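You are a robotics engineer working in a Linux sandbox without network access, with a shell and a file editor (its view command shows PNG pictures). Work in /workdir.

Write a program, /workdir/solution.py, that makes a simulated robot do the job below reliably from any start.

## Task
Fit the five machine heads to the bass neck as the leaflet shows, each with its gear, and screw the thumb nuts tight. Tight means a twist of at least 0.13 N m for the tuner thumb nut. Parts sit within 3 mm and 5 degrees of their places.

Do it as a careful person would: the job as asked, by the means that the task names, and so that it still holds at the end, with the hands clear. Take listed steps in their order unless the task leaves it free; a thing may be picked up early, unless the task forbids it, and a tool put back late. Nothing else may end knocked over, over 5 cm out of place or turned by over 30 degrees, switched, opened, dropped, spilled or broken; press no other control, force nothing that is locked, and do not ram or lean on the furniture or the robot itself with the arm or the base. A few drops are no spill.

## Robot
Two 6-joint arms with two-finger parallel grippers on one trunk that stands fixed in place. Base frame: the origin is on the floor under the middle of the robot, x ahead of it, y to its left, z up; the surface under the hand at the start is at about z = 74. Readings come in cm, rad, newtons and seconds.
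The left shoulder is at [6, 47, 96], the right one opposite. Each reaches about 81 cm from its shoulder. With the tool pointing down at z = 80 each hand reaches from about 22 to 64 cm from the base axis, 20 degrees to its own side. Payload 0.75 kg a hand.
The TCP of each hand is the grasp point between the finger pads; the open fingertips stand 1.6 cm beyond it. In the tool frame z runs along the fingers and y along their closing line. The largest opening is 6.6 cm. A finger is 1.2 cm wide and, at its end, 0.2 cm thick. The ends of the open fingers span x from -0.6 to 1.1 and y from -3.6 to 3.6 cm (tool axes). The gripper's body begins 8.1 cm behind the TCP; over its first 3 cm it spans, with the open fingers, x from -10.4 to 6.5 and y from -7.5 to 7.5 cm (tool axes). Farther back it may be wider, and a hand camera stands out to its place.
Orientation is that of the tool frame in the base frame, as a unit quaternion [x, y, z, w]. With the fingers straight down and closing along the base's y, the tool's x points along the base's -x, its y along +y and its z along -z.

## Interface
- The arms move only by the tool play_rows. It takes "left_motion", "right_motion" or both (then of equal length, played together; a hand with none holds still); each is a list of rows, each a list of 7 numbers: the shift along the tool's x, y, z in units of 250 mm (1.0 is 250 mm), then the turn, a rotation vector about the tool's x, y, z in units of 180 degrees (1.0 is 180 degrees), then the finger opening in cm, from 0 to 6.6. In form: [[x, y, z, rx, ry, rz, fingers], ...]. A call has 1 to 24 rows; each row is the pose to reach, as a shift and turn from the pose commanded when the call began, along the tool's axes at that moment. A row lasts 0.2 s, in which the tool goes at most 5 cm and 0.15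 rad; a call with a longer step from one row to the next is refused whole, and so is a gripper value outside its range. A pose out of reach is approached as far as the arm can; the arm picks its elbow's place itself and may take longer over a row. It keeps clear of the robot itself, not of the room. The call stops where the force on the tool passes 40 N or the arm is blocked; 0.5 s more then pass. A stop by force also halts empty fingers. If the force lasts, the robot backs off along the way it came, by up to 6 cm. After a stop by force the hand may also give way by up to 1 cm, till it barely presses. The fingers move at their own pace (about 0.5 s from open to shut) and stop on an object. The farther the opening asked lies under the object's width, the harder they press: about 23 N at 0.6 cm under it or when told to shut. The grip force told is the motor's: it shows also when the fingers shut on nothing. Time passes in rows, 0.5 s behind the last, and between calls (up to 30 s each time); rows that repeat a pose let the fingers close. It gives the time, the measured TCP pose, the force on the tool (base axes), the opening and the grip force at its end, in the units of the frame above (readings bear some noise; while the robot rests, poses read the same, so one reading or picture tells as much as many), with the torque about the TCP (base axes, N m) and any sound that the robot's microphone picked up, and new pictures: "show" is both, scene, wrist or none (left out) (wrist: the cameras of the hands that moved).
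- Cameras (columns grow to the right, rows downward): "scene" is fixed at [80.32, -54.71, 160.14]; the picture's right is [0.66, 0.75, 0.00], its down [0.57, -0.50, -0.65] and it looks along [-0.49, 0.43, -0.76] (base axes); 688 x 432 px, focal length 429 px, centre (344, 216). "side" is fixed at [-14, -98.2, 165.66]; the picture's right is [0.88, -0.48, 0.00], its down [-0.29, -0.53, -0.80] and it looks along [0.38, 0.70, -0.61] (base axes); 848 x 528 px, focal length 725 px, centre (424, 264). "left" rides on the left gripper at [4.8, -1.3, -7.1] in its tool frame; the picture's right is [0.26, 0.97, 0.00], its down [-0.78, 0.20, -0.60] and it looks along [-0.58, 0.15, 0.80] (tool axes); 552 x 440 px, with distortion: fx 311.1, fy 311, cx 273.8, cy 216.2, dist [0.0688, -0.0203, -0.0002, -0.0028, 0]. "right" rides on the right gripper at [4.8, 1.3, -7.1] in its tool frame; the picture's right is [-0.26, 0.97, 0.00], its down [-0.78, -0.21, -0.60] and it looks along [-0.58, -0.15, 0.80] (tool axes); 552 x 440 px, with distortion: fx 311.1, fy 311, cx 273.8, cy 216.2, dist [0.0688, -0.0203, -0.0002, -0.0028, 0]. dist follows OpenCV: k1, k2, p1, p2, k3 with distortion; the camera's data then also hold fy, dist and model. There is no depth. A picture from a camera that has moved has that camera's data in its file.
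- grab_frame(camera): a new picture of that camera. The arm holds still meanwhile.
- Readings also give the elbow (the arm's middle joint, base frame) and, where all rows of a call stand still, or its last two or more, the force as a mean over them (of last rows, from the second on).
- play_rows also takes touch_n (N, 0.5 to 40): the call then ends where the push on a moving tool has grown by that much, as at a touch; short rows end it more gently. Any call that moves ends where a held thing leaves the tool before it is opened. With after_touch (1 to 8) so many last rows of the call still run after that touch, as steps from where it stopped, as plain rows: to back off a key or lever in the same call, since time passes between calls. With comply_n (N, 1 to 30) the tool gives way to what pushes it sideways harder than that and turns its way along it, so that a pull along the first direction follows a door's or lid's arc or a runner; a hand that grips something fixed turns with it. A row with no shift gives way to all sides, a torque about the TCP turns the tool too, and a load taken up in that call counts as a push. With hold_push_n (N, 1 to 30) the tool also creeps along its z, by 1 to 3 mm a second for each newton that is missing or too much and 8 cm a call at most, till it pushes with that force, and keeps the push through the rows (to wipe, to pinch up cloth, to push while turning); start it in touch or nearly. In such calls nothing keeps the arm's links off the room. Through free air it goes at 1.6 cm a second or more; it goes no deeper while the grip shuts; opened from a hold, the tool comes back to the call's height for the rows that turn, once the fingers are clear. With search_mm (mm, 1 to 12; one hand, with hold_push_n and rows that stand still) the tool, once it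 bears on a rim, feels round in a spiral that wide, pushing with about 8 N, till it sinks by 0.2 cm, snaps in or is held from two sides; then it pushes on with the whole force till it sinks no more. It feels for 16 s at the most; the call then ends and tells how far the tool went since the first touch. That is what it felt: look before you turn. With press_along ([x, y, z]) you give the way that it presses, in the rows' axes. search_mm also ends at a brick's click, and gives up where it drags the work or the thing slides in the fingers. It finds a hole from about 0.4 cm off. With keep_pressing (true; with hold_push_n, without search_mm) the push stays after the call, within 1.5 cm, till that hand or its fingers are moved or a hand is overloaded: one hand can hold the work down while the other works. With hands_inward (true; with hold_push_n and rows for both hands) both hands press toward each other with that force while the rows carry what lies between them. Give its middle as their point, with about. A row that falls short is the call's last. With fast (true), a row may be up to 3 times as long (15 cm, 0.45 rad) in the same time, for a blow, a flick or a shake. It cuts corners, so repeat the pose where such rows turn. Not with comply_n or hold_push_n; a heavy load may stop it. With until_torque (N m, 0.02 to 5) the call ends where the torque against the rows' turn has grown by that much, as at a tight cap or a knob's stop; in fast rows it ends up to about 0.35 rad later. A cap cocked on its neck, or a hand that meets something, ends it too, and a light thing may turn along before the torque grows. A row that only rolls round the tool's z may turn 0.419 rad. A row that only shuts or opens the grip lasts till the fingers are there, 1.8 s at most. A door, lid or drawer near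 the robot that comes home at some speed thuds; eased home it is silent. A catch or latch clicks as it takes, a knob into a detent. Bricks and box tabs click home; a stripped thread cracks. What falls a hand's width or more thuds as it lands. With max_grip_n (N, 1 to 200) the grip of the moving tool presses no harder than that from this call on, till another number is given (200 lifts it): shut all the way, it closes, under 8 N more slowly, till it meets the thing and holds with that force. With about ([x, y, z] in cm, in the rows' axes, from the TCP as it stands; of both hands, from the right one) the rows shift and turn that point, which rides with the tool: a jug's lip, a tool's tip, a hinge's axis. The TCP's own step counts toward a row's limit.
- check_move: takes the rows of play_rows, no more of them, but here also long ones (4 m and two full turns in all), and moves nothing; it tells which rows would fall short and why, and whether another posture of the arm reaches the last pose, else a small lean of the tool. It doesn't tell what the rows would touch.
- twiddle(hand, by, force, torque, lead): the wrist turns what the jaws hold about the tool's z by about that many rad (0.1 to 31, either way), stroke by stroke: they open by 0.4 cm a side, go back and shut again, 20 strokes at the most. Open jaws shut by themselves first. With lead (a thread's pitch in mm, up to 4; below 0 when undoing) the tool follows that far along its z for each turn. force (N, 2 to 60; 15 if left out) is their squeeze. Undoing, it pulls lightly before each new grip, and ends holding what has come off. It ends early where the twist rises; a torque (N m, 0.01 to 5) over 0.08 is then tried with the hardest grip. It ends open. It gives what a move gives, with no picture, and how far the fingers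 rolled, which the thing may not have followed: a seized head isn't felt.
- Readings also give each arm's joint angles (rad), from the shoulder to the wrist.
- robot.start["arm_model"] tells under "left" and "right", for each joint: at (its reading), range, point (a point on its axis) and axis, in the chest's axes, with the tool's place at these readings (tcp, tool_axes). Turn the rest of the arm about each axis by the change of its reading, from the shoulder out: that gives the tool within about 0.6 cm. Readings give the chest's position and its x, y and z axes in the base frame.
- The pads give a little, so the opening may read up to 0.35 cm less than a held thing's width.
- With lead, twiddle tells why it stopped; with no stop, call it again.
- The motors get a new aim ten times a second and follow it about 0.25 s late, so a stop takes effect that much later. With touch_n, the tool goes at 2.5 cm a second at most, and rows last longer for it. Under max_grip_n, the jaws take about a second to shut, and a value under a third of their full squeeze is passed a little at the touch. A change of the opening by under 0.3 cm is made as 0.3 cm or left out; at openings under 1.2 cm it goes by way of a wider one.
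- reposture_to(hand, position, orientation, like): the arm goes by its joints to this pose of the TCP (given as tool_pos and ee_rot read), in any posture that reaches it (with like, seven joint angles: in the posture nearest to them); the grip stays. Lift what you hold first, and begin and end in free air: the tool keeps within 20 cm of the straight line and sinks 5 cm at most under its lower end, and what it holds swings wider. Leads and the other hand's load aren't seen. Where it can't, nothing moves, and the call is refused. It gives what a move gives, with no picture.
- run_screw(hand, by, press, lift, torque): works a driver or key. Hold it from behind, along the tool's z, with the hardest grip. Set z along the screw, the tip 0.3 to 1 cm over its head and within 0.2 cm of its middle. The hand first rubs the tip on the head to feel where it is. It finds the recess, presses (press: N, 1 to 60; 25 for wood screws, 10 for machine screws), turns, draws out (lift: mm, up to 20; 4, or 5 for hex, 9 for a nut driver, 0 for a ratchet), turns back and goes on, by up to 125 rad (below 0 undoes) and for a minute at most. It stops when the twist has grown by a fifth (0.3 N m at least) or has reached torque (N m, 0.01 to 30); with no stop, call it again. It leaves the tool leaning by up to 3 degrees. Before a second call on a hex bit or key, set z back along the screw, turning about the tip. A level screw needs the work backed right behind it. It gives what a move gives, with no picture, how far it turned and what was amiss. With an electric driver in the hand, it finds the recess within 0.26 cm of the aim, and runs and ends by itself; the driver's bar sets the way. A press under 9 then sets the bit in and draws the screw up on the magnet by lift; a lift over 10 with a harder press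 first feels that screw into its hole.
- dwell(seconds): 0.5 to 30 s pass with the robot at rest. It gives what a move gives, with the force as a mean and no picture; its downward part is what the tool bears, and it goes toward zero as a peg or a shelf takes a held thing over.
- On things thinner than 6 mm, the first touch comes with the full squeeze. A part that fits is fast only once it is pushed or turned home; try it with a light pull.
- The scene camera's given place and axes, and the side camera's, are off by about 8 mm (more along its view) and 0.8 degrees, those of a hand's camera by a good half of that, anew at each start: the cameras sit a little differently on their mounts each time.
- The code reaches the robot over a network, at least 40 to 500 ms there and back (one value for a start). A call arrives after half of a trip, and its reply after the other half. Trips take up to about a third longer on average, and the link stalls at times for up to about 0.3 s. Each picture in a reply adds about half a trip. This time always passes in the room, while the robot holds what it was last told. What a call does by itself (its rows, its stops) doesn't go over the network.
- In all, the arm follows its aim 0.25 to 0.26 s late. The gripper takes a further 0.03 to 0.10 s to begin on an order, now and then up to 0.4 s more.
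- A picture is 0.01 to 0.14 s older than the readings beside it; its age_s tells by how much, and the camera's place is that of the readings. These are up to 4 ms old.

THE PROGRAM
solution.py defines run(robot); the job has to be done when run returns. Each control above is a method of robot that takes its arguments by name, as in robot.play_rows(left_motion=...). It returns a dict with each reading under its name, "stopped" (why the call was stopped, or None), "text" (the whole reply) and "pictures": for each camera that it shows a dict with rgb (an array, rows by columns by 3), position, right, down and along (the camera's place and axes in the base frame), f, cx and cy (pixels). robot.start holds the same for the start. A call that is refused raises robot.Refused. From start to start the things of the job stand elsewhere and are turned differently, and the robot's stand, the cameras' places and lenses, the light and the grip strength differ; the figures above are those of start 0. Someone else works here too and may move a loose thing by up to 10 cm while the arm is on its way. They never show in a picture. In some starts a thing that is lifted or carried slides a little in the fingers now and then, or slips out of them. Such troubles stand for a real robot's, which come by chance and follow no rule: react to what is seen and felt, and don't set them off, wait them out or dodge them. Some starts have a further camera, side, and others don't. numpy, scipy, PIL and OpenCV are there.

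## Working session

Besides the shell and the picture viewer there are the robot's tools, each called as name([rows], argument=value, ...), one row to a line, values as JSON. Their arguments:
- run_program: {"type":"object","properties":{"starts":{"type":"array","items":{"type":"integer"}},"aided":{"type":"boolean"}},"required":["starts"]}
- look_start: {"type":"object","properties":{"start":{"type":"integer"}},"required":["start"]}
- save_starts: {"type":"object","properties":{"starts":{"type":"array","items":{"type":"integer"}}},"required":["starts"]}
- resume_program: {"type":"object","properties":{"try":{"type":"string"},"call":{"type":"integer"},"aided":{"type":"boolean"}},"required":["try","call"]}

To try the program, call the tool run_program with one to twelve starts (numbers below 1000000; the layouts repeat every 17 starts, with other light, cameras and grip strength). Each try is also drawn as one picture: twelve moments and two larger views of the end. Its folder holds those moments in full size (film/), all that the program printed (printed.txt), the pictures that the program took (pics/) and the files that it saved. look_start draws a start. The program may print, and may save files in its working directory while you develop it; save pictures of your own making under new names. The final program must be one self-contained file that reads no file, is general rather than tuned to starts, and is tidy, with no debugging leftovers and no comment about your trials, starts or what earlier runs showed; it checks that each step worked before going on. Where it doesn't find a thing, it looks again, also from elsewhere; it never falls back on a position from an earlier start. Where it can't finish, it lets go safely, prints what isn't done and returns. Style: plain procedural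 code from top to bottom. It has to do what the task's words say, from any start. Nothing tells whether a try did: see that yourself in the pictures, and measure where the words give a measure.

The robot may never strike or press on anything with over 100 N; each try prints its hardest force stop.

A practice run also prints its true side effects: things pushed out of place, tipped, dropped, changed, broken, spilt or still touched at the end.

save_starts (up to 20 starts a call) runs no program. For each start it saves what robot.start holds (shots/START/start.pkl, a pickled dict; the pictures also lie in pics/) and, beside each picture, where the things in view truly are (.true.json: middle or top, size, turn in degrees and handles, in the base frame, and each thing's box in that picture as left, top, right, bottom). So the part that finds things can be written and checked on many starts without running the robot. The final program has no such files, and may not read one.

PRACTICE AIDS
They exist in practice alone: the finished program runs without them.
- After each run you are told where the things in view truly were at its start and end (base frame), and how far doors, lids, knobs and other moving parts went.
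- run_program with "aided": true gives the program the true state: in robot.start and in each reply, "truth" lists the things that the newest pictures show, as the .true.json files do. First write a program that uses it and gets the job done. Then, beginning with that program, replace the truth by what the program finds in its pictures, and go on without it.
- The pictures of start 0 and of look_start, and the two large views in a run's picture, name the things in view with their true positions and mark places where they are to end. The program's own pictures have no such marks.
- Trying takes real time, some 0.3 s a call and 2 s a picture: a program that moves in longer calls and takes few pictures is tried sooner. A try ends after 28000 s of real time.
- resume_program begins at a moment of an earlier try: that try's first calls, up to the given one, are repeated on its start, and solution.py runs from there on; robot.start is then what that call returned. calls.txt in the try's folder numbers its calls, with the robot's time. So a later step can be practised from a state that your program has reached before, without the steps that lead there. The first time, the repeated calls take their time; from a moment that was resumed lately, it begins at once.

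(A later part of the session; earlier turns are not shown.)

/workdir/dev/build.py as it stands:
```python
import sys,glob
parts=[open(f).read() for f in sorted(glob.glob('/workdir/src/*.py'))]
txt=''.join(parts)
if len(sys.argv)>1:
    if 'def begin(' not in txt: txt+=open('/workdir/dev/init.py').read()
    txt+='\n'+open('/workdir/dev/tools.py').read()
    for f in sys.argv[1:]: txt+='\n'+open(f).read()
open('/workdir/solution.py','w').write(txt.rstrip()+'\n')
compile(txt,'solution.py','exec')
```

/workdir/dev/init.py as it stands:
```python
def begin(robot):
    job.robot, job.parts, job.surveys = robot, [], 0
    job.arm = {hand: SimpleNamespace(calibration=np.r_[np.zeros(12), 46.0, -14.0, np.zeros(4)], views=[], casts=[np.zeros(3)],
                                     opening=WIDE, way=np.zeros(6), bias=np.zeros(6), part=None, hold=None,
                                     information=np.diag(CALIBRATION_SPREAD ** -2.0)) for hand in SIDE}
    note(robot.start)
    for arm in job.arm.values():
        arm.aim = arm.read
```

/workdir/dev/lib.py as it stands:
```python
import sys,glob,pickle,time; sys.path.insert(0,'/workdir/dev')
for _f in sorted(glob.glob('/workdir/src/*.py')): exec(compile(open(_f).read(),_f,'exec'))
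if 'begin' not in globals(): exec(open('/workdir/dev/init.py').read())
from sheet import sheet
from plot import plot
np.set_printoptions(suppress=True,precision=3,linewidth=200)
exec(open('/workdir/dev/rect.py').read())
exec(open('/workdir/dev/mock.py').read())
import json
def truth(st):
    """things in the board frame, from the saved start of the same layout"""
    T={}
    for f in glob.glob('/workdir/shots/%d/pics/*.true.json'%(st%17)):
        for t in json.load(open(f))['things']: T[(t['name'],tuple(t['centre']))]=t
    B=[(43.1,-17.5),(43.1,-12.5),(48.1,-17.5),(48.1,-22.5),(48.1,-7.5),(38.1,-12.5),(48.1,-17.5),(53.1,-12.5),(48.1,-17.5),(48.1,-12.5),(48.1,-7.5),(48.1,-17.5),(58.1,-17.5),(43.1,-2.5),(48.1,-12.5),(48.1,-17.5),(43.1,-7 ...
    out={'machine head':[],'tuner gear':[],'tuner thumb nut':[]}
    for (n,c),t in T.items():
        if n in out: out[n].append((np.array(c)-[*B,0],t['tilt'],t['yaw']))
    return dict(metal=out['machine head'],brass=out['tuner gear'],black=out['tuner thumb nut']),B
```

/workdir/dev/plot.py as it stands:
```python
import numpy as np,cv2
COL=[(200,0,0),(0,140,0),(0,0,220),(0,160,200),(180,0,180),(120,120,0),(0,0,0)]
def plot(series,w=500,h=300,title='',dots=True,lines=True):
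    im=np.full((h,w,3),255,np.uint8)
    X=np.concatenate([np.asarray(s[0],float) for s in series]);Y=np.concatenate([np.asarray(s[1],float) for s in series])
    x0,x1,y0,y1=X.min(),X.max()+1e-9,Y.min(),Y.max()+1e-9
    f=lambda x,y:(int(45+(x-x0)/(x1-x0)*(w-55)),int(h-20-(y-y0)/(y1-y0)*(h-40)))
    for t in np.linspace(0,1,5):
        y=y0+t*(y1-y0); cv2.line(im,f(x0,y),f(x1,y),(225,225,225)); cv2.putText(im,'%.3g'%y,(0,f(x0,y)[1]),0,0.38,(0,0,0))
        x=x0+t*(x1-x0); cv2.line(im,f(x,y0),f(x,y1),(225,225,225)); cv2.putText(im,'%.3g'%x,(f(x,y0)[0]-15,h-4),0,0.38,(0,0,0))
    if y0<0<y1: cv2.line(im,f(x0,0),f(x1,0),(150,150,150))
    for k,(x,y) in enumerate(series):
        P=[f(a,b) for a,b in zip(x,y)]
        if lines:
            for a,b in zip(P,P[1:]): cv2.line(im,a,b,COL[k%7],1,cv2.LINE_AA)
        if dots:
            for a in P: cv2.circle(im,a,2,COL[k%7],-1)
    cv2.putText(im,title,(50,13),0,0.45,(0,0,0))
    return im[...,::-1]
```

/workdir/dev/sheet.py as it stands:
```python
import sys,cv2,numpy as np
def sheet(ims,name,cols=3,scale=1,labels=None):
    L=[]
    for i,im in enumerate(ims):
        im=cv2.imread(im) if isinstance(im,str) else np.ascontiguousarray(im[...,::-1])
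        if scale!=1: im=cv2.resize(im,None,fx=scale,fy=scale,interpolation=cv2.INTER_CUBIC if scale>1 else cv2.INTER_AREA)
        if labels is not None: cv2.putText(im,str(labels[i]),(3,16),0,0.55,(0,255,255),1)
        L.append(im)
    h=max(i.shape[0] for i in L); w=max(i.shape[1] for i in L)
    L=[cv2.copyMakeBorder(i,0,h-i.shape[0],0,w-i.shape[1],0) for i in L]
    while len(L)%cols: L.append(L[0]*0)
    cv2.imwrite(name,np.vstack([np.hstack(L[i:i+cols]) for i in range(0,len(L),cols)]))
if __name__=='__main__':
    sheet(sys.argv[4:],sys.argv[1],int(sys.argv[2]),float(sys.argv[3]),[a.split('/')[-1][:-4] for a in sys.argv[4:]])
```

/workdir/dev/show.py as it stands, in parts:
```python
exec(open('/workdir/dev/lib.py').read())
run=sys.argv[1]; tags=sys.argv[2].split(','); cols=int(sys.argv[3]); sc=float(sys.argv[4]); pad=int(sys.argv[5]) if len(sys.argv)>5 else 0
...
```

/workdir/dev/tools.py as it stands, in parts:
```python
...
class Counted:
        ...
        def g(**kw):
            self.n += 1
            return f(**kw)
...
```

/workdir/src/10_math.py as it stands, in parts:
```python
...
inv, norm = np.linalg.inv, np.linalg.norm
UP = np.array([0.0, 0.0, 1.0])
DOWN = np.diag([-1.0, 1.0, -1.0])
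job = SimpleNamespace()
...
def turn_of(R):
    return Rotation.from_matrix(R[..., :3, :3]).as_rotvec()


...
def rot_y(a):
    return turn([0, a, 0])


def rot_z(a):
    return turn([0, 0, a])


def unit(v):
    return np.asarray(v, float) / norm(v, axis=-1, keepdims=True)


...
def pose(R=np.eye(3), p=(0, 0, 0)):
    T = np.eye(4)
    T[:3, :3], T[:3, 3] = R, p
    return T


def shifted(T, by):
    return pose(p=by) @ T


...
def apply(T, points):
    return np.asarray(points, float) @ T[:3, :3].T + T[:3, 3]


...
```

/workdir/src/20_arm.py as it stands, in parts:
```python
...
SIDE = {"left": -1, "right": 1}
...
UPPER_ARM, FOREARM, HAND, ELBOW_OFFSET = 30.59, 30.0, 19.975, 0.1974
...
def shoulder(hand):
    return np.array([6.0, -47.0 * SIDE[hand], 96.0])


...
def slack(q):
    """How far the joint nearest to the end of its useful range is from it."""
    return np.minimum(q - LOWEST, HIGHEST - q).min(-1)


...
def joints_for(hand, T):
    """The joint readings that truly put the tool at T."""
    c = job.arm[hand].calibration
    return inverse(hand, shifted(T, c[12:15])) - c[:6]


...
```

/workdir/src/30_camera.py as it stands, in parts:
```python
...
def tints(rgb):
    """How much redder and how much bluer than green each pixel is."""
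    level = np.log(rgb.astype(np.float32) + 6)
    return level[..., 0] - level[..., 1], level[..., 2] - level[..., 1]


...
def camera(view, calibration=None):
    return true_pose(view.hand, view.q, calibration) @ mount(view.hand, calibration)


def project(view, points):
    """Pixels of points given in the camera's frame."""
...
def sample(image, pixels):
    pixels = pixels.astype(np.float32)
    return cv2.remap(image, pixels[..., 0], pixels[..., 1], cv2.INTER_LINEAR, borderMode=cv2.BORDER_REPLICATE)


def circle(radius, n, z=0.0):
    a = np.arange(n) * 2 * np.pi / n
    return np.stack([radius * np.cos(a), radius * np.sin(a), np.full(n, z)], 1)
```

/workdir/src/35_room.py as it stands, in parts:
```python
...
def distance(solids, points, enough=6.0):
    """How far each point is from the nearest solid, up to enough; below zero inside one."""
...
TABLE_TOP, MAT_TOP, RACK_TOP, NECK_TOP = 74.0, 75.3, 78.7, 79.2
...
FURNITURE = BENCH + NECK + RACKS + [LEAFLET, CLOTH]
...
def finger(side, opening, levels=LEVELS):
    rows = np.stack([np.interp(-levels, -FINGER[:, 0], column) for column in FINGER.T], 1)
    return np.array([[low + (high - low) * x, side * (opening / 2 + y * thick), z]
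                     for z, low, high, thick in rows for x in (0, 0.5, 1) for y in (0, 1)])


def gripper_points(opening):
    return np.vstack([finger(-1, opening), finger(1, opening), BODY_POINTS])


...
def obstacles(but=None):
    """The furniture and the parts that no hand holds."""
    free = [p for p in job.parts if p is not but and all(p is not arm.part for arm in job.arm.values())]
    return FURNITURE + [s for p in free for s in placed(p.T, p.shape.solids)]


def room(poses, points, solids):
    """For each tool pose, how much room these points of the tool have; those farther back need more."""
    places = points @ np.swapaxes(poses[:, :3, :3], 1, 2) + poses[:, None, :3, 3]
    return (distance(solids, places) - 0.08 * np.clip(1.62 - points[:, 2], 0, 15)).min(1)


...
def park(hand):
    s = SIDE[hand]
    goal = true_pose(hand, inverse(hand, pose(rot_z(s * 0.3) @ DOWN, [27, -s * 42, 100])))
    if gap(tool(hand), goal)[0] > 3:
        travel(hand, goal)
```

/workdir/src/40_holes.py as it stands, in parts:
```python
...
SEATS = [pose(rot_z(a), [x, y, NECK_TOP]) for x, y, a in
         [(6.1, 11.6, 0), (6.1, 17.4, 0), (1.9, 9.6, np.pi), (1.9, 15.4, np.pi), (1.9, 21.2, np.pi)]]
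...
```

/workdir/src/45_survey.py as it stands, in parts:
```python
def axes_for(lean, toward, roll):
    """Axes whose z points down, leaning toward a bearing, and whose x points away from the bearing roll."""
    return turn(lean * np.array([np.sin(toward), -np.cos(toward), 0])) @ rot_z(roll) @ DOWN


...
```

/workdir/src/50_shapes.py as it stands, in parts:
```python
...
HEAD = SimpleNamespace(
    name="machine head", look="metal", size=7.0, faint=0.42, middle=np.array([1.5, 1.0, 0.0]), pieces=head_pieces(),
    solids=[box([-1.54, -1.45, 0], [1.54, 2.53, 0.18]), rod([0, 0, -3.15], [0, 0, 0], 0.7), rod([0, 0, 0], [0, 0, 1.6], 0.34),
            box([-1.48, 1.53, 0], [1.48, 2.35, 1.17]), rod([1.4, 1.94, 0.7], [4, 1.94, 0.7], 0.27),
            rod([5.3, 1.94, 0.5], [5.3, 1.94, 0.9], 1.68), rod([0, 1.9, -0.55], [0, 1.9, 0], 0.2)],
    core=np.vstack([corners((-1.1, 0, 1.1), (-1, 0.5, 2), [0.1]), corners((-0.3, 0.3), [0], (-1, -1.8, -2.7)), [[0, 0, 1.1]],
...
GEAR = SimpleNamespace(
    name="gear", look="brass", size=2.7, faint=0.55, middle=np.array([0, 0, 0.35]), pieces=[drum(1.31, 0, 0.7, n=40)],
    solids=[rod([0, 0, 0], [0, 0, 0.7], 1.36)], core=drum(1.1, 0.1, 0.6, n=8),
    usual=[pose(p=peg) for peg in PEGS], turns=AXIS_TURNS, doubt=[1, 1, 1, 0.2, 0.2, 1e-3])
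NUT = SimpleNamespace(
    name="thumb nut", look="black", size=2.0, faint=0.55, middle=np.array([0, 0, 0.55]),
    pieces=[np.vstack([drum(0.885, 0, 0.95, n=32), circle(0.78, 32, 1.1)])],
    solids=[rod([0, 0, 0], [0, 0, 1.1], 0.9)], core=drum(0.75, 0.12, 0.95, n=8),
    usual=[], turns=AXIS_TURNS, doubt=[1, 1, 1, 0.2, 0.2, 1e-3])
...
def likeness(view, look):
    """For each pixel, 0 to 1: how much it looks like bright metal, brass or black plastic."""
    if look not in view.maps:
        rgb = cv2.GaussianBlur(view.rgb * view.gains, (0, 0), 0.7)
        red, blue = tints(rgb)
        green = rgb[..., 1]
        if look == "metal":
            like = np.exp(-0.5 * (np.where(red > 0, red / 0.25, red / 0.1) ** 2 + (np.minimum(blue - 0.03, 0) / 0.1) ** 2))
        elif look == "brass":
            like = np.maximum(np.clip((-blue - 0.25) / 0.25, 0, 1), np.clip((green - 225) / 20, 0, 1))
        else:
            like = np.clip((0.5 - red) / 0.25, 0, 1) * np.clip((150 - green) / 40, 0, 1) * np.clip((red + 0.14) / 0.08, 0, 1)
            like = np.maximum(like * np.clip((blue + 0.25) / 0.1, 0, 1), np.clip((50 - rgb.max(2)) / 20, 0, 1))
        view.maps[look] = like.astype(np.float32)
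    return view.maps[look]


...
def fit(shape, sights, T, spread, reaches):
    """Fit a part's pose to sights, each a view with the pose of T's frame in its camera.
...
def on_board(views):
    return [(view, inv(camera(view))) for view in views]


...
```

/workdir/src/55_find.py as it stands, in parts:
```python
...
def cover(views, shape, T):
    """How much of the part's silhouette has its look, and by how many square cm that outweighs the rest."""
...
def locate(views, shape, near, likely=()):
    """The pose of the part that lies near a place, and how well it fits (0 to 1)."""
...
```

View /workdir/v/a.png

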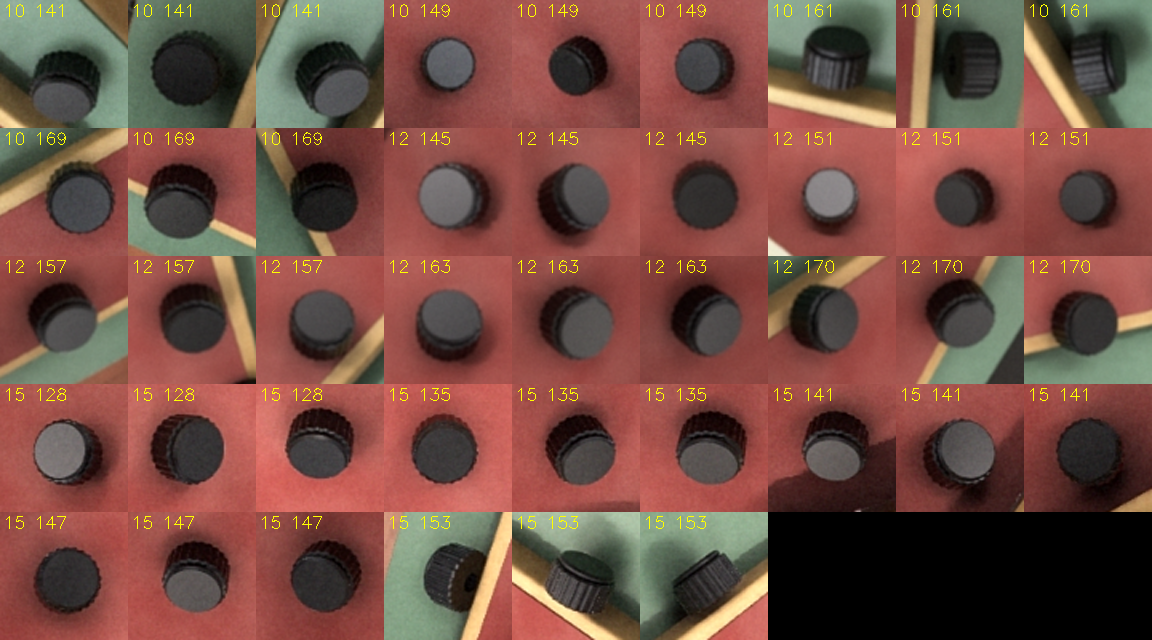

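```bash
cd /workdir && cp -r src old/src2 && cat > /tmp/a.py <<'E'
exec(open('/workdir/dev/lib.py').read())
old=likeness
def likeness(view, look):
    if look!='black': return old(view,look)
    if look not in view.maps:
        rgb = cv2.GaussianBlur(view.rgb * view.gains, (0, 0), 0.7)
        red, blue = tints(rgb)
        green = rgb[..., 1]
        grey = np.clip((0.5 - red) / 0.25, 0, 1) * np.clip((red + 0.14) / 0.08, 0, 1) * np.clip((blue + 0.25) / 0.1, 0, 1)
        shade = rgb.max(2) / np.percentile(rgb.max(2)[::8, ::8], 65)
        like = np.maximum(grey * np.clip((180 - green) / 30, 0, 1), np.clip((0.46 - shade) / 0.16, 0, 1))
        view.maps[look] = like.astype(np.float32)
    return view.maps[look]
ims=[];lab=[]
def holeness(views,T):
    out=[]
    for v in views:
        C=camera(v)
        for z,s in ((1.1,1),(0,-1)):
            f=unit(C[:3,3]-apply(T,[0,0,z]))@T[:3,2]*s
            if f>0.3:
                b=v.rgb.mean(2,dtype=np.float32)
                a,r=[np.median(sample(b,project(v,apply(inv(C)@T,circle(r,16,z)))[None])) for r in (0.12,0.52)]
                out.append((s,round(f,2),round(1-(a+3)/(r+3),2)))
    return out
for run in ['024_start10','024_start12','024_start15']:
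    d=pickle.load(open('runs/%s/log.pkl'%run,'rb')); job.arm=d['arm']; job.parts=[]
    tr=truth(int(run[9:]))[0]['black']
    groups={}
    for e in d['log']:
        if e['shape']=='black': groups.setdefault(e['n'],[]).append(e)
    for n,es in groups.items():
        vs=[e['view'] for e in es]; m=apply(es[0]['H'],NUT.middle)
        T,q=locate(vs,NUT,m)
        U,sh,_=fit(NUT,on_board(vs),pose(p=apply(T,NUT.middle)-NUT.middle),[1,1,1,1e-3,1e-3,1e-3],[6,4,3,2])
        cu=cover(on_board(vs),NUT,U); ct=cover(on_board(vs),NUT,T); st=fit(NUT,on_board(vs),T,NUT.doubt,[2])[1]
        m=apply(T,NUT.middle); c=min(tr,key=lambda t:norm(t[0]-m))
        print(run[-2:],n,(m-c[0]).round(2),'tilt %.0f/%.0f q %.2f score %.2f'%(np.degrees(np.arccos(T[2,2])),c[1],q,ct[1]*(0.5+st)),'upright %.2f'%(cu[1]*(0.5+sh)),U[2,3].round(2),[tuple(map(float,h)) for h in holeness(vs,T)])
        for v in vs:
            p=project(v,apply(inv(camera(v)),m)).astype(int)
            im=cv2.copyMakeBorder(np.repeat((likeness(v,'black')*255).astype(np.uint8)[...,None],3,2),50,50,50,50,0)[p[1]+10:p[1]+90,p[0]+10:p[0]+90]
            ims.append(cv2.resize(im,None,fx=1.2,fy=1.2)); lab.append(run[-2:]+' %d'%n)
sheet(ims,'v/a.png',9,labels=lab)
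E
python3 /tmp/a.py
```

```text
10 141 [-0.05  0.04  0.12] tilt 2/0 q 0.84 score 3.70 upright 3.68 74.07 [(1.0, 0.63, 0.009999999776482582), (1.0, 0.96, 0.019999999552965164), (1.0, 0.68, 0.029999999329447746)]
10 149 [-0.03  0.01 -0.01] tilt 1/0 q 0.89 score 3.51 upright 3.51 75.24 [(1.0, 0.99, 0.0), (1.0, 0.69, -0.029999999329447746), (1.0, 0.91, 0.029999999329447746)]
10 161 [-0.05 -0.02  0.13] tilt 93/90 q 0.78 score 3.17 upright 2.48 74.39 [(1.0, 0.39, -0.05999999865889549), (-1.0, 0.37, 0.44999998807907104)]
10 169 [-0.05 -0.03  0.06] tilt 5/0 q 0.89 score 3.47 upright 3.45 75.3 [(1.0, 0.97, 0.03999999910593033), (1.0, 0.65, 0.029999999329447746), (1.0, 0.7, 0.019999999552965164)]
12 145 [-0.    0.02  0.04] tilt 5/0 q 0.89 score 3.45 upright 3.41 75.29 [(1.0, 0.9, -0.009999999776482582), (1.0, 0.7, -0.0), (1.0, 0.98, 0.019999999552965164)]
12 151 [-0.05  0.03  0.03] tilt 21/0 q 0.82 score 3.25 upright 3.25 75.31 [(1.0, 0.81, -0.009999999776482582), (1.0, 0.61, -0.019999999552965164), (1.0, 0.75, 0.019999999552965164)]
12 157 [ 0.    0.07 -0.04] tilt 3/0 q 0.91 score 3.72 upright 3.75 75.21 [(1.0, 0.72, 0.009999999776482582), (1.0, 0.72, -0.009999999776482582), (1.0, 0.89, -0.009999999776482582)]
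12 163 [ 0.02  0.07 -0.04] tilt 3/0 q 0.91 score 3.82 upright 3.75 75.21 [(1.0, 0.84, 0.0), (1.0, 0.85, -0.009999999776482582), (1.0, 0.68, -0.009999999776482582)]
12 170 [ 0.04  0.07 -0.03] tilt 8/0 q 0.90 score 3.65 upright 3.59 75.23 [(1.0, 0.61, -0.0), (1.0, 0.65, -0.009999999776482582), (1.0, 0.87, -0.019999999552965164)]
15 128 [ 0.07  0.02 -0.05] tilt 0/0 q 0.90 score 3.75 upright 3.74 75.2 [(1.0, 0.92, 0.0), (1.0, 0.8, 0.0), (1.0, 0.71, 0.019999999552965164)]
15 135 [0.05 0.01 0.01] tilt 2/0 q 0.89 score 3.51 upright 3.50 75.26 [(1.0, 0.97, 0.009999999776482582), (1.0, 0.7, 0.0), (1.0, 0.69, 0.029999999329447746)]
15 141 [ 0.08 -0.04  0.04] tilt 2/0 q 0.80 score 3.61 upright 3.61 75.3 [(1.0, 0.74, 0.019999999552965164), (1.0, 0.9, 0.009999999776482582), (1.0, 0.98, -0.029999999329447746)]
15 147 [ 0.06 -0.   -0.01] tilt 0/0 q 0.92 score 3.89 upright 3.89 75.24 [(1.0, 0.98, 0.019999999552965164), (1.0, 0.75, 0.0), (1.0, 0.84, 0.0)]
15 153 [ 0.13 -0.01 -0.07] tilt 105/107 q 0.70 score 2.56 upright 1.96 74.19 [(-1.0, 0.54, 0.5799999833106995), (1.0, 0.31, -0.03999999910593033)]
```

View /workdir/v/a.png

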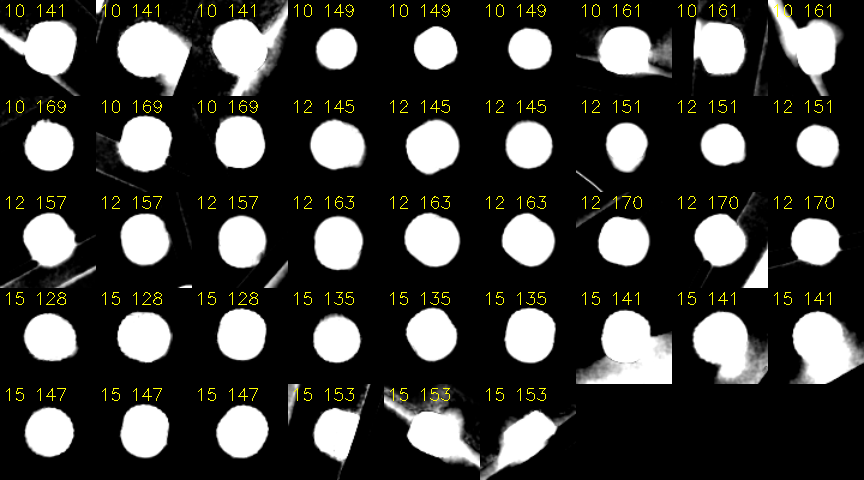

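```bash
cd /workdir && python3 - <<'E'
import re
p='src/50_shapes.py'; s=open(p).read()
old=s[s.index("            like = np.clip((0.5 - red) / 0.25, 0, 1) * np.clip((150"):s.index("        view.maps[look] = like")]
new='''            grey = np.clip((0.5 - red) / 0.25, 0, 1) * np.clip((red + 0.14) / 0.08, 0, 1) * np.clip((blue + 0.25) / 0.1, 0, 1)
            shade = rgb.max(2) / np.percentile(rgb.max(2)[::8, ::8], 65)
            like = np.maximum(grey * np.clip((180 - green) / 30, 0, 1), np.clip((0.44 - shade) / 0.16, 0, 1))
'''
s=s.replace(old,new); open(p,'w').write(s)
E
cat > src/60_grasps.py <<'E'


# ---------------------------------------------------------------- grasps, and the way from one to the next

TIP = np.array([0.39, 0.0, 1.62])   # the middle of the fingertips' edge
LEANS = np.radians([-62, -54, -46, -38, -29, -20, -10, 0, 10, 20, 29, 38, 46, 54, 62])


def pinches(name, frame, depth, bearings, leans, width, play_, cost):
    """Grasps about the frame's z: the fingers close across it and their lowest corner lies depth below its origin."""
    grasps = []
    for bearing in np.radians(bearings):
        for lean in leans:
            R, edge = DOWN @ rot_y(lean), 0.51 * np.sign(lean)
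            corner = np.array([edge * np.cos(2 * lean), 0, -depth])
            T = frame @ pose(rot_z(bearing)) @ pose(R, corner - R @ (TIP - [edge, 0, 0]))
            grasps.append(SimpleNamespace(name=name, T=T, width=width, opening=width + 2 * play_, cost=cost + 0.3 * lean ** 2))
    return grasps


def fits_round(shape, grasp):
    """Whether the fingers pass the rest of the part as they close."""
    dense = np.linspace(1.62, -6, 40)
    fingers = np.vstack([finger(side, opening, dense) for side in (-1, 1)
                         for opening in np.linspace(grasp.width + 0.3, grasp.opening + 0.2, 3)])
    fingers = np.vstack([fingers, (fingers[:-2] + fingers[2:]) / 2])
    return distance(shape.solids, apply(grasp.T, fingers)).min() > 0.11


def head_grasps():
    round_ = range(0, 360, 15)
    grasps = pinches("stud and worm", pose(p=[0, 1.0, 0.7]), 0.38, (0, 180), LEANS, 2.69, 0.55, 0.0)
    grasps += pinches("stud", pose(p=[0, 0, 0.7]), 0.38, round_, LEANS, 0.68, 0.6, 0.3)
    grasps += pinches("plate", pose(p=[0, 0, 0.09]), 0.4, (90, 270), LEANS, 3.08, 0.55, 0.2)
    grasps += pinches("paddle", pose(p=[5.35, 1.94, 0.69]), 0.5, range(0, 360, 30), LEANS[1::2], 3.3, 0.55, 0.8)
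    for a in np.radians(range(0, 360, 30)):
        grasps += pinches("post", pose(rot_z(a) @ rot_y(np.pi / 2), [0, 0, -1.9]), 0.5, (0, 180), LEANS[3:-3:2], 1.38, 0.6, 0.1)
    return [grasp for grasp in grasps if fits_round(HEAD, grasp)]


SPINS = np.array([pose(rot_z(a)) for a in np.radians(range(0, 360, 10))])
HEAD.grasps, HEAD.spins = head_grasps(), SPINS[:1]
GEAR.grasps, GEAR.spins = pinches("rim", pose(p=[0, 0, 0.35]), 0.25, [0], LEANS, 2.65, 0.5, 0.0), SPINS
NUT.grasps, NUT.spins = pinches("rim", pose(p=[0, 0, 0.55]), 0.35, [0], LEANS, 1.8, 0.55, 0.0), SPINS


def backed(T, by):
    """Tool poses drawn back along the fingers."""
    return T @ pose(p=[0, 0, -by])


def grasp_costs(hand, shape, places, solids, clearance):
    """For a part at each place and each grasp: how awkward that is for the hand, and the best spin of the part."""
    T = places[:, None, None] @ shape.spins[:, None] @ np.array([grasp.T for grasp in shape.grasps])
    reach = np.min([slack(joints_for(hand, P.reshape(-1, 4, 4))) for P in (T, backed(T, 3), shifted(T, clearance * UP))], 0)
    reach, costs = reach.reshape(T.shape[:3]), np.full(T.shape[:3], np.inf)
    openings = np.array([grasp.opening for grasp in shape.grasps])
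    for opening in np.unique(openings):
        chosen = (reach > 0.02) & (openings == opening) & (T[..., 2, 2] < -0.3)
        if chosen.any():
            points = gripper_points(opening)
            close, beside = (room(P, points, solids) for P in (T[chosen], shifted(T[chosen], 0.45 * UP)))
            beside = np.minimum(beside, room(backed(T[chosen], 3), points, solids))
            tight = 2.5 * np.maximum(0.5 - beside, 0) + 6 * np.maximum(0.3 - reach[chosen], 0) ** 2
            costs[chosen] = np.where(np.minimum(close, beside) > 0.05, tight + 0.4 * (1 + T[chosen][:, 2, 2]), np.inf)
    return costs.min(1) + [grasp.cost for grasp in shape.grasps], costs.argmin(1)
E
cat > /tmp/a.py <<'E'
import time; t0=time.time()
exec(open('/workdir/dev/lib.py').read())
print('import',time.time()-t0)
from collections import Counter
print(Counter(g.name for g in HEAD.grasps))
for lean in LEANS:
    print('%4.0f'%np.degrees(lean),''.join('x' if any(g.name=='stud' and norm(g.T[:3,:3]-rot_z(np.radians(b))@DOWN@rot_y(lean))<1e-6 for g in HEAD.grasps) else '.' for b in range(0,360,15)))
d=pickle.load(open('runs/024_start15/log.pkl','rb')); job.arm=d['arm']; job.parts=[]
up=unit([0.1,-0.844,0.527]); R0=Rotation.align_vectors([UP],[up])[0].as_matrix()
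for B in [(38.1,-12.5),(48.1,-17.5),(48.1,-7.5),(48.1,-22.5),(53.1,-12.5),(58.1,-17.5),(43.1,-2.5)]:
    for a in job.arm.values(): a.calibration=np.r_[np.zeros(12),*B,np.zeros(4)]
    st=np.array([pose(rot_z(a)@R0,[x,y,MAT_TOP+2.15]) for x in (-10,) for y in (6,14,22,30) for a in np.arange(12)*np.pi/6])
    t0=time.time(); S={h:grasp_costs(h,HEAD,st,FURNITURE,3)[0] for h in SIDE}; t1=time.time()-t0
    print(B,'%.1fs'%t1)
    for k,seat in enumerate(SEATS):
        job.parts=[SimpleNamespace(shape=HEAD,T=SEATS[j]) for j in range(k)]
        line='  seat %d'%k
        for h in SIDE:
            c=grasp_costs(h,HEAD,shifted(seat,0.4*UP)[None],obstacles(),4)[0][0]
            c[[g.name=='post' for g in HEAD.grasps]]=np.inf
            for nm in ('stud and worm','stud','plate','paddle'):
                m=np.array([g.name==nm for g in HEAD.grasps])
                line+=' %s%s %.1f/%.1f'%(h[0],nm[:2]+nm[-1],c[m].min(),(S[h]+c)[:,m].min())
        print(line)
E
python3 /tmp/a.py
```

```text
import 2.2007272243499756
Counter({'stud': 149, 'post': 64, 'stud and worm': 29, 'plate': 21, 'paddle': 13})
 -62 .xxxxxxxxxxx............
 -54 .x.xxxxxxx.x............
 -46 .xxxxxxxxxxx............
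 -38 .xxxxxxxxxxx......x.....
 -29 .x.xxxxxxx.x......x.....
 -20 ...xxxxxxx.......xxx....
 -10 ....xxxxx........xxx....
   0 .....xxx........xxxxx...
  10 .....xxx.......xxxxxxx..
  20 ......x........xxxxxxx..
  29 ......x......xxxxxxxxxxx
  38 .............xxxxxxxxxxx
  46 .............xxxxxxxxxxx
  54 .............x.xxxxxxx.x
  62 .............xxxxxxxxx..
(38.1, -12.5) 3.7s
  seat 0 lstm 0.1/inf lstd 0.4/1.0 lple 0.3/inf lpae 1.0/inf rstm 0.1/inf rstd 0.3/0.8 rple 0.3/0.6 rpae 1.1/inf
  seat 1 lstm 0.0/inf lstd 0.3/0.8 lple 0.2/0.6 lpae 0.9/inf rstm 0.5/inf rstd 0.4/0.9 rple 0.4/0.7 rpae inf/inf
  seat 2 lstm 0.1/inf lstd 0.4/0.8 lple 0.3/0.6 lpae 0.9/inf rstm 0.0/inf rstd 0.3/0.8 rple 0.2/0.6 rpae 0.8/inf
  seat 3 lstm 0.0/inf lstd 0.3/0.8 lple 0.2/0.6 lpae 0.8/inf rstm 0.1/inf rstd 0.4/0.9 rple 0.3/inf rpae 0.8/inf
  seat 4 lstm 0.0/inf lstd 0.3/0.8 lple 0.2/0.6 lpae 0.8/inf rstm 0.5/inf rstd 0.5/inf rple 0.8/inf rpae 1.0/inf
(48.1, -17.5) 1.9s
  seat 0 lstm inf/inf lstd inf/inf lple inf/inf lpae inf/inf rstm 0.2/inf rstd 0.4/0.8 rple 0.4/0.7 rpae 1.4/inf
  seat 1 lstm 0.4/inf lstd 0.9/inf lple inf/inf lpae 1.7/inf rstm 0.6/inf rstd 0.5/1.0 rple 0.8/1.2 rpae inf/inf
  seat 2 lstm inf/inf lstd 0.7/1.2 lple inf/inf lpae inf/inf rstm 0.0/inf rstd 0.3/0.9 rple 0.2/0.8 rpae 0.8/inf
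  seat 3 lstm 0.6/inf lstd 0.4/0.9 lple 0.5/0.9 lpae 1.1/inf rstm 0.1/inf rstd 0.4/1.2 rple 0.6/inf rpae 0.9/inf
  seat 4 lstm 0.1/inf lstd 0.4/0.8 lple 0.3/0.6 lpae 0.9/inf rstm 0.5/inf rstd 0.7/inf rple inf/inf rpae 1.0/inf
(48.1, -7.5) 1.9s
  seat 0 lstm 0.2/inf lstd 0.6/1.4 lple 0.6/inf lpae 1.2/inf rstm inf/inf rstd 0.7/1.2 rple inf/inf rpae inf/inf
  seat 1 lstm 0.1/inf lstd 0.4/1.0 lple 0.3/inf lpae 1.0/inf rstm inf/inf rstd 1.2/1.8 rple inf/inf rpae inf/inf
  seat 2 lstm 0.2/inf lstd 0.4/0.8 lple 0.4/0.7 lpae 0.9/inf rstm 0.3/inf rstd 0.6/inf rple 0.6/inf rpae 0.9/inf
  seat 3 lstm 0.0/inf lstd 0.3/0.8 lple 0.2/0.6 lpae 0.8/inf rstm inf/inf rstd inf/inf rple inf/inf rpae 1.4/inf
  seat 4 lstm 0.0/inf lstd 0.3/0.8 lple 0.2/0.6 lpae 0.8/inf rstm inf/inf rstd inf/inf rple inf/inf rpae inf/inf
(48.1, -22.5) 2.2s
  seat 0 lstm inf/inf lstd inf/inf lple inf/inf lpae inf/inf rstm 0.1/inf rstd 0.3/0.8 rple 0.3/0.6 rpae 1.0/inf
  seat 1 lstm inf/inf lstd inf/inf lple inf/inf lpae inf/inf rstm 0.2/inf rstd 0.4/0.8 rple 0.5/0.8 rpae 1.5/inf
  seat 2 lstm inf/inf lstd 1.1/1.8 lple inf/inf lpae inf/inf rstm 0.0/inf rstd 0.3/0.8 rple 0.2/0.6 rpae 0.8/inf
  seat 3 lstm inf/inf lstd 0.6/1.1 lple 1.0/1.4 lpae inf/inf rstm 0.0/inf rstd 0.3/0.9 rple 0.3/1.1 rpae 0.8/inf
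  seat 4 lstm 0.5/inf lstd 0.4/0.9 lple 0.5/0.8 lpae 1.1/inf rstm 0.1/inf rstd 0.4/1.3 rple 0.7/inf rpae 0.9/inf
(53.1, -12.5) 1.6s
  seat 0 lstm inf/inf lstd inf/inf lple inf/inf lpae inf/inf rstm inf/inf rstd 0.7/1.2 rple inf/inf rpae inf/inf
  seat 1 lstm 0.4/inf lstd inf/inf lple inf/inf lpae 1.6/inf rstm inf/inf rstd inf/inf rple inf/inf rpae inf/inf
  seat 2 lstm inf/inf lstd 0.6/1.1 lple inf/inf lpae inf/inf rstm 0.3/inf rstd 0.8/inf rple inf/inf rpae 0.9/inf
  seat 3 lstm 0.4/inf lstd 0.4/0.9 lple 0.7/1.0 lpae 1.0/inf rstm inf/inf rstd inf/inf rple inf/inf rpae 1.1/inf
  seat 4 lstm 0.1/inf lstd 0.4/0.8 lple 0.4/0.7 lpae 0.9/inf rstm inf/inf rstd inf/inf rple inf/inf rpae inf/inf
(58.1, -17.5) 1.2s
  seat 0 lstm inf/inf lstd inf/inf lple inf/inf lpae inf/inf rstm inf/inf rstd 0.8/1.3 rple inf/inf rpae inf/inf
  seat 1 lstm inf/inf lstd inf/inf lple inf/inf lpae inf/inf rstm inf/inf rstd inf/inf rple inf/inf rpae inf/inf
  seat 2 lstm inf/inf lstd inf/inf lple inf/inf lpae inf/inf rstm 0.3/inf rstd 1.0/1.6 rple inf/inf rpae 0.9/inf
  seat 3 lstm inf/inf lstd 0.9/1.5 lple inf/inf lpae inf/inf rstm 0.7/inf rstd inf/inf rple inf/inf rpae 1.1/inf
  seat 4 lstm 0.8/inf lstd 0.6/1.1 lple inf/inf lpae 1.2/inf rstm inf/inf rstd inf/inf rple inf/inf rpae 1.7/inf
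(43.1, -2.5) 2.2s
  seat 0 lstm 0.0/inf lstd 0.3/0.8 lple 0.2/0.6 lpae 0.9/inf rstm inf/inf rstd 0.8/1.3 rple inf/inf rpae inf/inf
  seat 1 lstm 0.0/inf lstd 0.3/0.8 lple 0.2/0.6 lpae 0.9/inf rstm inf/inf rstd inf/inf rple inf/inf rpae inf/inf
  seat 2 lstm 0.0/inf lstd 0.3/0.8 lple 0.2/0.6 lpae 0.8/inf rstm 0.6/inf rstd 0.6/inf rple 0.6/inf rpae 1.0/inf
  seat 3 lstm 0.0/inf lstd 0.3/0.8 lple 0.2/0.6 lpae 0.8/inf rstm inf/inf rstd inf/inf rple inf/inf rpae inf/inf
  seat 4 lstm 0.0/inf lstd 0.3/0.8 lple 0.2/0.6 lpae 0.8/inf rstm inf/inf rstd inf/inf rple inf/inf rpae inf/inf
```

```bash
cd /workdir && cat > exp/e13.py <<'E'
def run(robot):
    begin(Counted(robot))
    park('right')
    for hand in ['left']:
        a=job.arm[hand]
        for z,lean in ((80,0.9),(80,0.5),(80,0.0)):
          for az in (-0.7,):
            R=axes_for(lean,az,az); d=np.array([np.cos(az),np.sin(az),0])
            w0=z-R[2,2]*HAND-96
            rows=[];ds=np.arange(59.0,61.3,0.1)
            for D in ds:
                w=shoulder(hand)+d*np.sqrt(D*D-w0*w0)+UP*w0
                Dm=inv(a.aim)@pose(R,w+R[:,2]*HAND)
                rows.append([float(v) for v in (*Dm[:3,3]/25,*turn_of(Dm)/np.pi,6.6)])
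            r=robot.check_move(left_motion=rows[:24])
            print(lean,r['text'][:700])
E
python3 dev/build.py exp/e13.py; cat > /tmp/a.py <<'E'
exec(open('/workdir/dev/lib.py').read())
d=pickle.load(open('runs/024_start15/log.pkl','rb')); job.arm=d['arm']; job.parts=[]
B=(58.1,-17.5)
for a in job.arm.values(): a.calibration=np.r_[np.zeros(12),*B,np.zeros(4)]
job.parts=[SimpleNamespace(shape=HEAD,T=SEATS[0])]
for h in SIDE:
  for g in pinches("stud", pose(p=[0, 0, 0.7]), 0.38, range(0,360,5), np.radians([-62,-58,-54,-50,-46,46,50,54,58,62]), 0.68, 0.6, 0.3):
    T=shifted(SEATS[1],0.0*UP)@g.T
    q=joints_for(h,T)
    if q[2]>0.45:
        pts=gripper_points(g.opening)
        print(h,'dir %.0f lean %.0f'%(np.degrees(np.arctan2(T[1,2],T[0,2])),np.degrees(np.arcsin(T[2,0]))),q.round(2),'s %.2f up %.2f'%(slack(q),slack(joints_for(h,shifted(T,4*UP)))),'room %.2f'%room(T[None],pts,obstacles())[0],fits_round(HEAD,g)) if h=='right' and abs(np.degrees(np.arctan2(T[1,2],T[0,2]))-40)%10<1 else 0
E
python3 /tmp/a.py
```

```text
right dir 10 lean -62 [ 0.83  1.29  0.56 -1.12  0.64  1.37] s -0.12 up -0.03 room 0.32 False
right dir 10 lean -58 [ 0.82  1.32  0.46 -0.93  0.69  1.18] s -0.15 up -0.06 room 0.32 False
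right dir 20 lean -62 [ 0.78  1.18  0.79 -1.25  0.4   1.43] s -0.01 up 0.08 room 0.17 True
right dir 20 lean -54 [ 0.77  1.21  0.63 -0.73  0.52  0.92] s -0.04 up 0.03 room 0.32 True
right dir 20 lean -50 [ 0.76  1.26  0.48 -0.54  0.64  0.73] s -0.09 up -0.03 room 0.32 True
right dir 30 lean -62 [ 0.73  1.13  0.89 -1.31  0.19  1.41] s -0.03 up -0.01 room -0.81 True
right dir 30 lean -58 [ 0.73  1.13  0.83 -0.79  0.24  0.88] s 0.02 up 0.07 room -0.70 False
right dir 30 lean -54 [ 0.72  1.15  0.75 -0.49  0.35  0.59] s 0.02 up 0.09 room -0.20 False
right dir 30 lean -50 [ 0.72  1.19  0.64 -0.33  0.48  0.42] s -0.02 up 0.05 room 0.32 True
right dir 30 lean -46 [ 0.72  1.26  0.46 -0.23  0.65  0.32] s -0.09 up -0.06 room 0.32 True
right dir 40 lean -62 [ 0.67  1.11  0.92  0.75  0.03 -0.76] s -0.19 up -0.13 room -1.42 True
right dir 40 lean -58 [ 0.67  1.12  0.86  0.15  0.15 -0.16] s -0.07 up -0.01 room -0.90 True
right dir 40 lean -54 [ 0.67  1.14  0.78  0.07  0.28 -0.09] s 0.03 up 0.10 room -0.20 True
right dir 40 lean -50 [ 0.67  1.17  0.67  0.05  0.43 -0.06] s -0.00 up 0.07 room 0.24 True
right dir 40 lean -46 [ 0.67  1.23  0.51  0.03  0.6  -0.04] s -0.06 up -0.01 room 0.32 True
right dir 50 lean -58 [ 0.62  1.14  0.82  0.86  0.28 -0.98] s 0.03 up 0.11 room -0.90 True
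right dir 50 lean -50 [ 0.63  1.2   0.61  0.4   0.5  -0.51] s -0.03 up 0.04 room 0.20 True
right dir 70 lean -62 [ 0.52  1.33  0.47  1.08  0.7  -1.34] s -0.16 up -0.07 room -1.42 True
right dir 20 lean 50 [ 0.77  1.23  0.57 -0.59  0.59 -2.36] s -0.06 up 0.01 room 0.32 True
right dir 20 lean 54 [ 0.77  1.2   0.68 -0.78  0.49 -2.16] s -0.03 up 0.05 room 0.32 True
right dir 20 lean 58 [ 0.78  1.18  0.76 -1.02  0.43 -1.92] s -0.01 up 0.07 room -0.09 True
right dir 20 lean 62 [ 0.78  1.17  0.82 -1.31  0.4  -1.64] s -0.00 up 0.08 room -1.13 True
right dir 40 lean 46 [0.67 1.19 0.61 0.04 0.54 3.09] s -0.14 up -0.15 room 0.11 True
right dir 40 lean 50 [0.67 1.15 0.73 0.05 0.39 3.08] s -0.13 up -0.14 room 0.04 True
right dir 40 lean 54 [0.67 1.13 0.83 0.09 0.25 3.04] s -0.09 up -0.11 room -0.17 True
right dir 40 lean 58 [0.67 1.11 0.9  0.18 0.12 2.94] s -0.10 up -0.06 room -0.41 True
right dir 40 lean 62 [0.67 1.11 0.95 1.63 0.02 1.5 ] s -0.20 up -0.16 room -1.13 True
right dir 70 lean 62 [0.51 1.32 0.51 1.12 0.69 1.75] s -0.15 up -0.06 room -2.52 True
```

run_program(starts=[12])

```text
start 12: the program ran to its end; ended at 3 s after 4 calls; force stops 0; side effects: none; picture: runs/025_start12/film.png
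truly, at the start (base frame, cm): machine head middle [69.2, 42.3, 75.2], turned 17.0 degrees; tuner gear middle [51.9, -21.0, 76.4], turned -90.0 degrees; machine head middle [48.4, 9.7, 76.5], turned 156.0 degrees; tuner gear middle [51.9, -26.6, 76.4], turned -90.0 degrees; machine head middle [39.7, 15.3, 75.8], turned 133.0 degrees; tuner gear middle [51.9, -32.2, 76.4], turned -90.0 degrees; machine head middle [52.9, 37.4, 75.2], turned 47.0 degrees; tuner gear middle [51.9, -37.8, 76.4], turned -90.0 degrees; machine head middle [43.4, 25.4, 75.7], turned 58.0 degrees; tuner gear middle [51.9, -43.4, 76.4], turned -90.0 degrees; tuner thumb nut middle [41.8, -30.8, 75.8], turned -133.0 degrees; tuner thumb nut middle [68.3, -12.0, 75.8], turned 106.0 degrees; tuner thumb nut middle [55.8, -23.3, 75.8], turned -131.0 degrees; tuner thumb nut middle [42.6, -35.2, 75.8], turned -13.0 degrees; tuner thumb nut middle [44.7, -48.7, 75.8], turned -107.0 degrees; neck work board middle [58.1, -17.5, 76.3], turned -90.0 degrees
truly, at the end (base frame, cm): machine head middle [69.2, 42.3, 75.2], turned 17.0 degrees; tuner gear middle [51.9, -21.0, 76.4], turned -90.0 degrees; machine head middle [48.4, 9.7, 76.5], turned 156.0 degrees; tuner gear middle [51.9, -26.6, 76.4], turned -90.0 degrees; machine head middle [39.7, 15.3, 75.8], turned 133.0 degrees; tuner gear middle [51.9, -32.2, 76.4], turned -90.0 degrees; machine head middle [52.9, 37.4, 75.2], turned 47.0 degrees; tuner gear middle [51.9, -37.8, 76.4], turned -90.0 degrees; machine head middle [43.4, 25.4, 75.7], turned 58.0 degrees; tuner gear middle [51.9, -43.4, 76.4], turned -90.0 degrees; tuner thumb nut middle [41.8, -30.8, 75.8], turned -133.0 degrees; tuner thumb nut middle [68.3, -12.0, 75.8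], turned 106.0 degrees; tuner thumb nut middle [55.8, -23.3, 75.8], turned -131.0 degrees; tuner thumb nut middle [42.6, -35.2, 75.8], turned -13.0 degrees; tuner thumb nut middle [44.7, -48.7, 75.8], turned -107.0 degrees; bass neck middle [61.8, -30.9, 77.9], turned -90.0 degrees
0.9 left hand would fall short: row 6, 7, 8, 9, 10, 11, 12, 13, 14, 15, 16, 17, 18, 19, 20, 21, 22, 23 (row 6: joint 2 at its end (1 is at the shoulder); short by 0.3 cm and 0.0 rad; no clear posture reaches the last pose from here)
0.5 left hand would fall short: row 15, 16, 17, 18, 19, 20, 21, 22, 23 (row 15: joint 2 at its end (1 is at the shoulder); short by 0.4 cm and 0.0 rad; no clear posture reaches the last pose from here; it does with the tool turned by [-0.332, -0.401, 0.0] rad about the base axes)
0.0 left hand would fall short: row 17, 18, 19, 20, 21, 22, 23 (row 17: joint 2 at its end (1 is at the shoulder); short by 0.3 cm and 0.0 rad; no clear posture reaches the last pose from here; it does with the tool turned by [-0.175, -0.192, 0.0] rad about the base axes)
```

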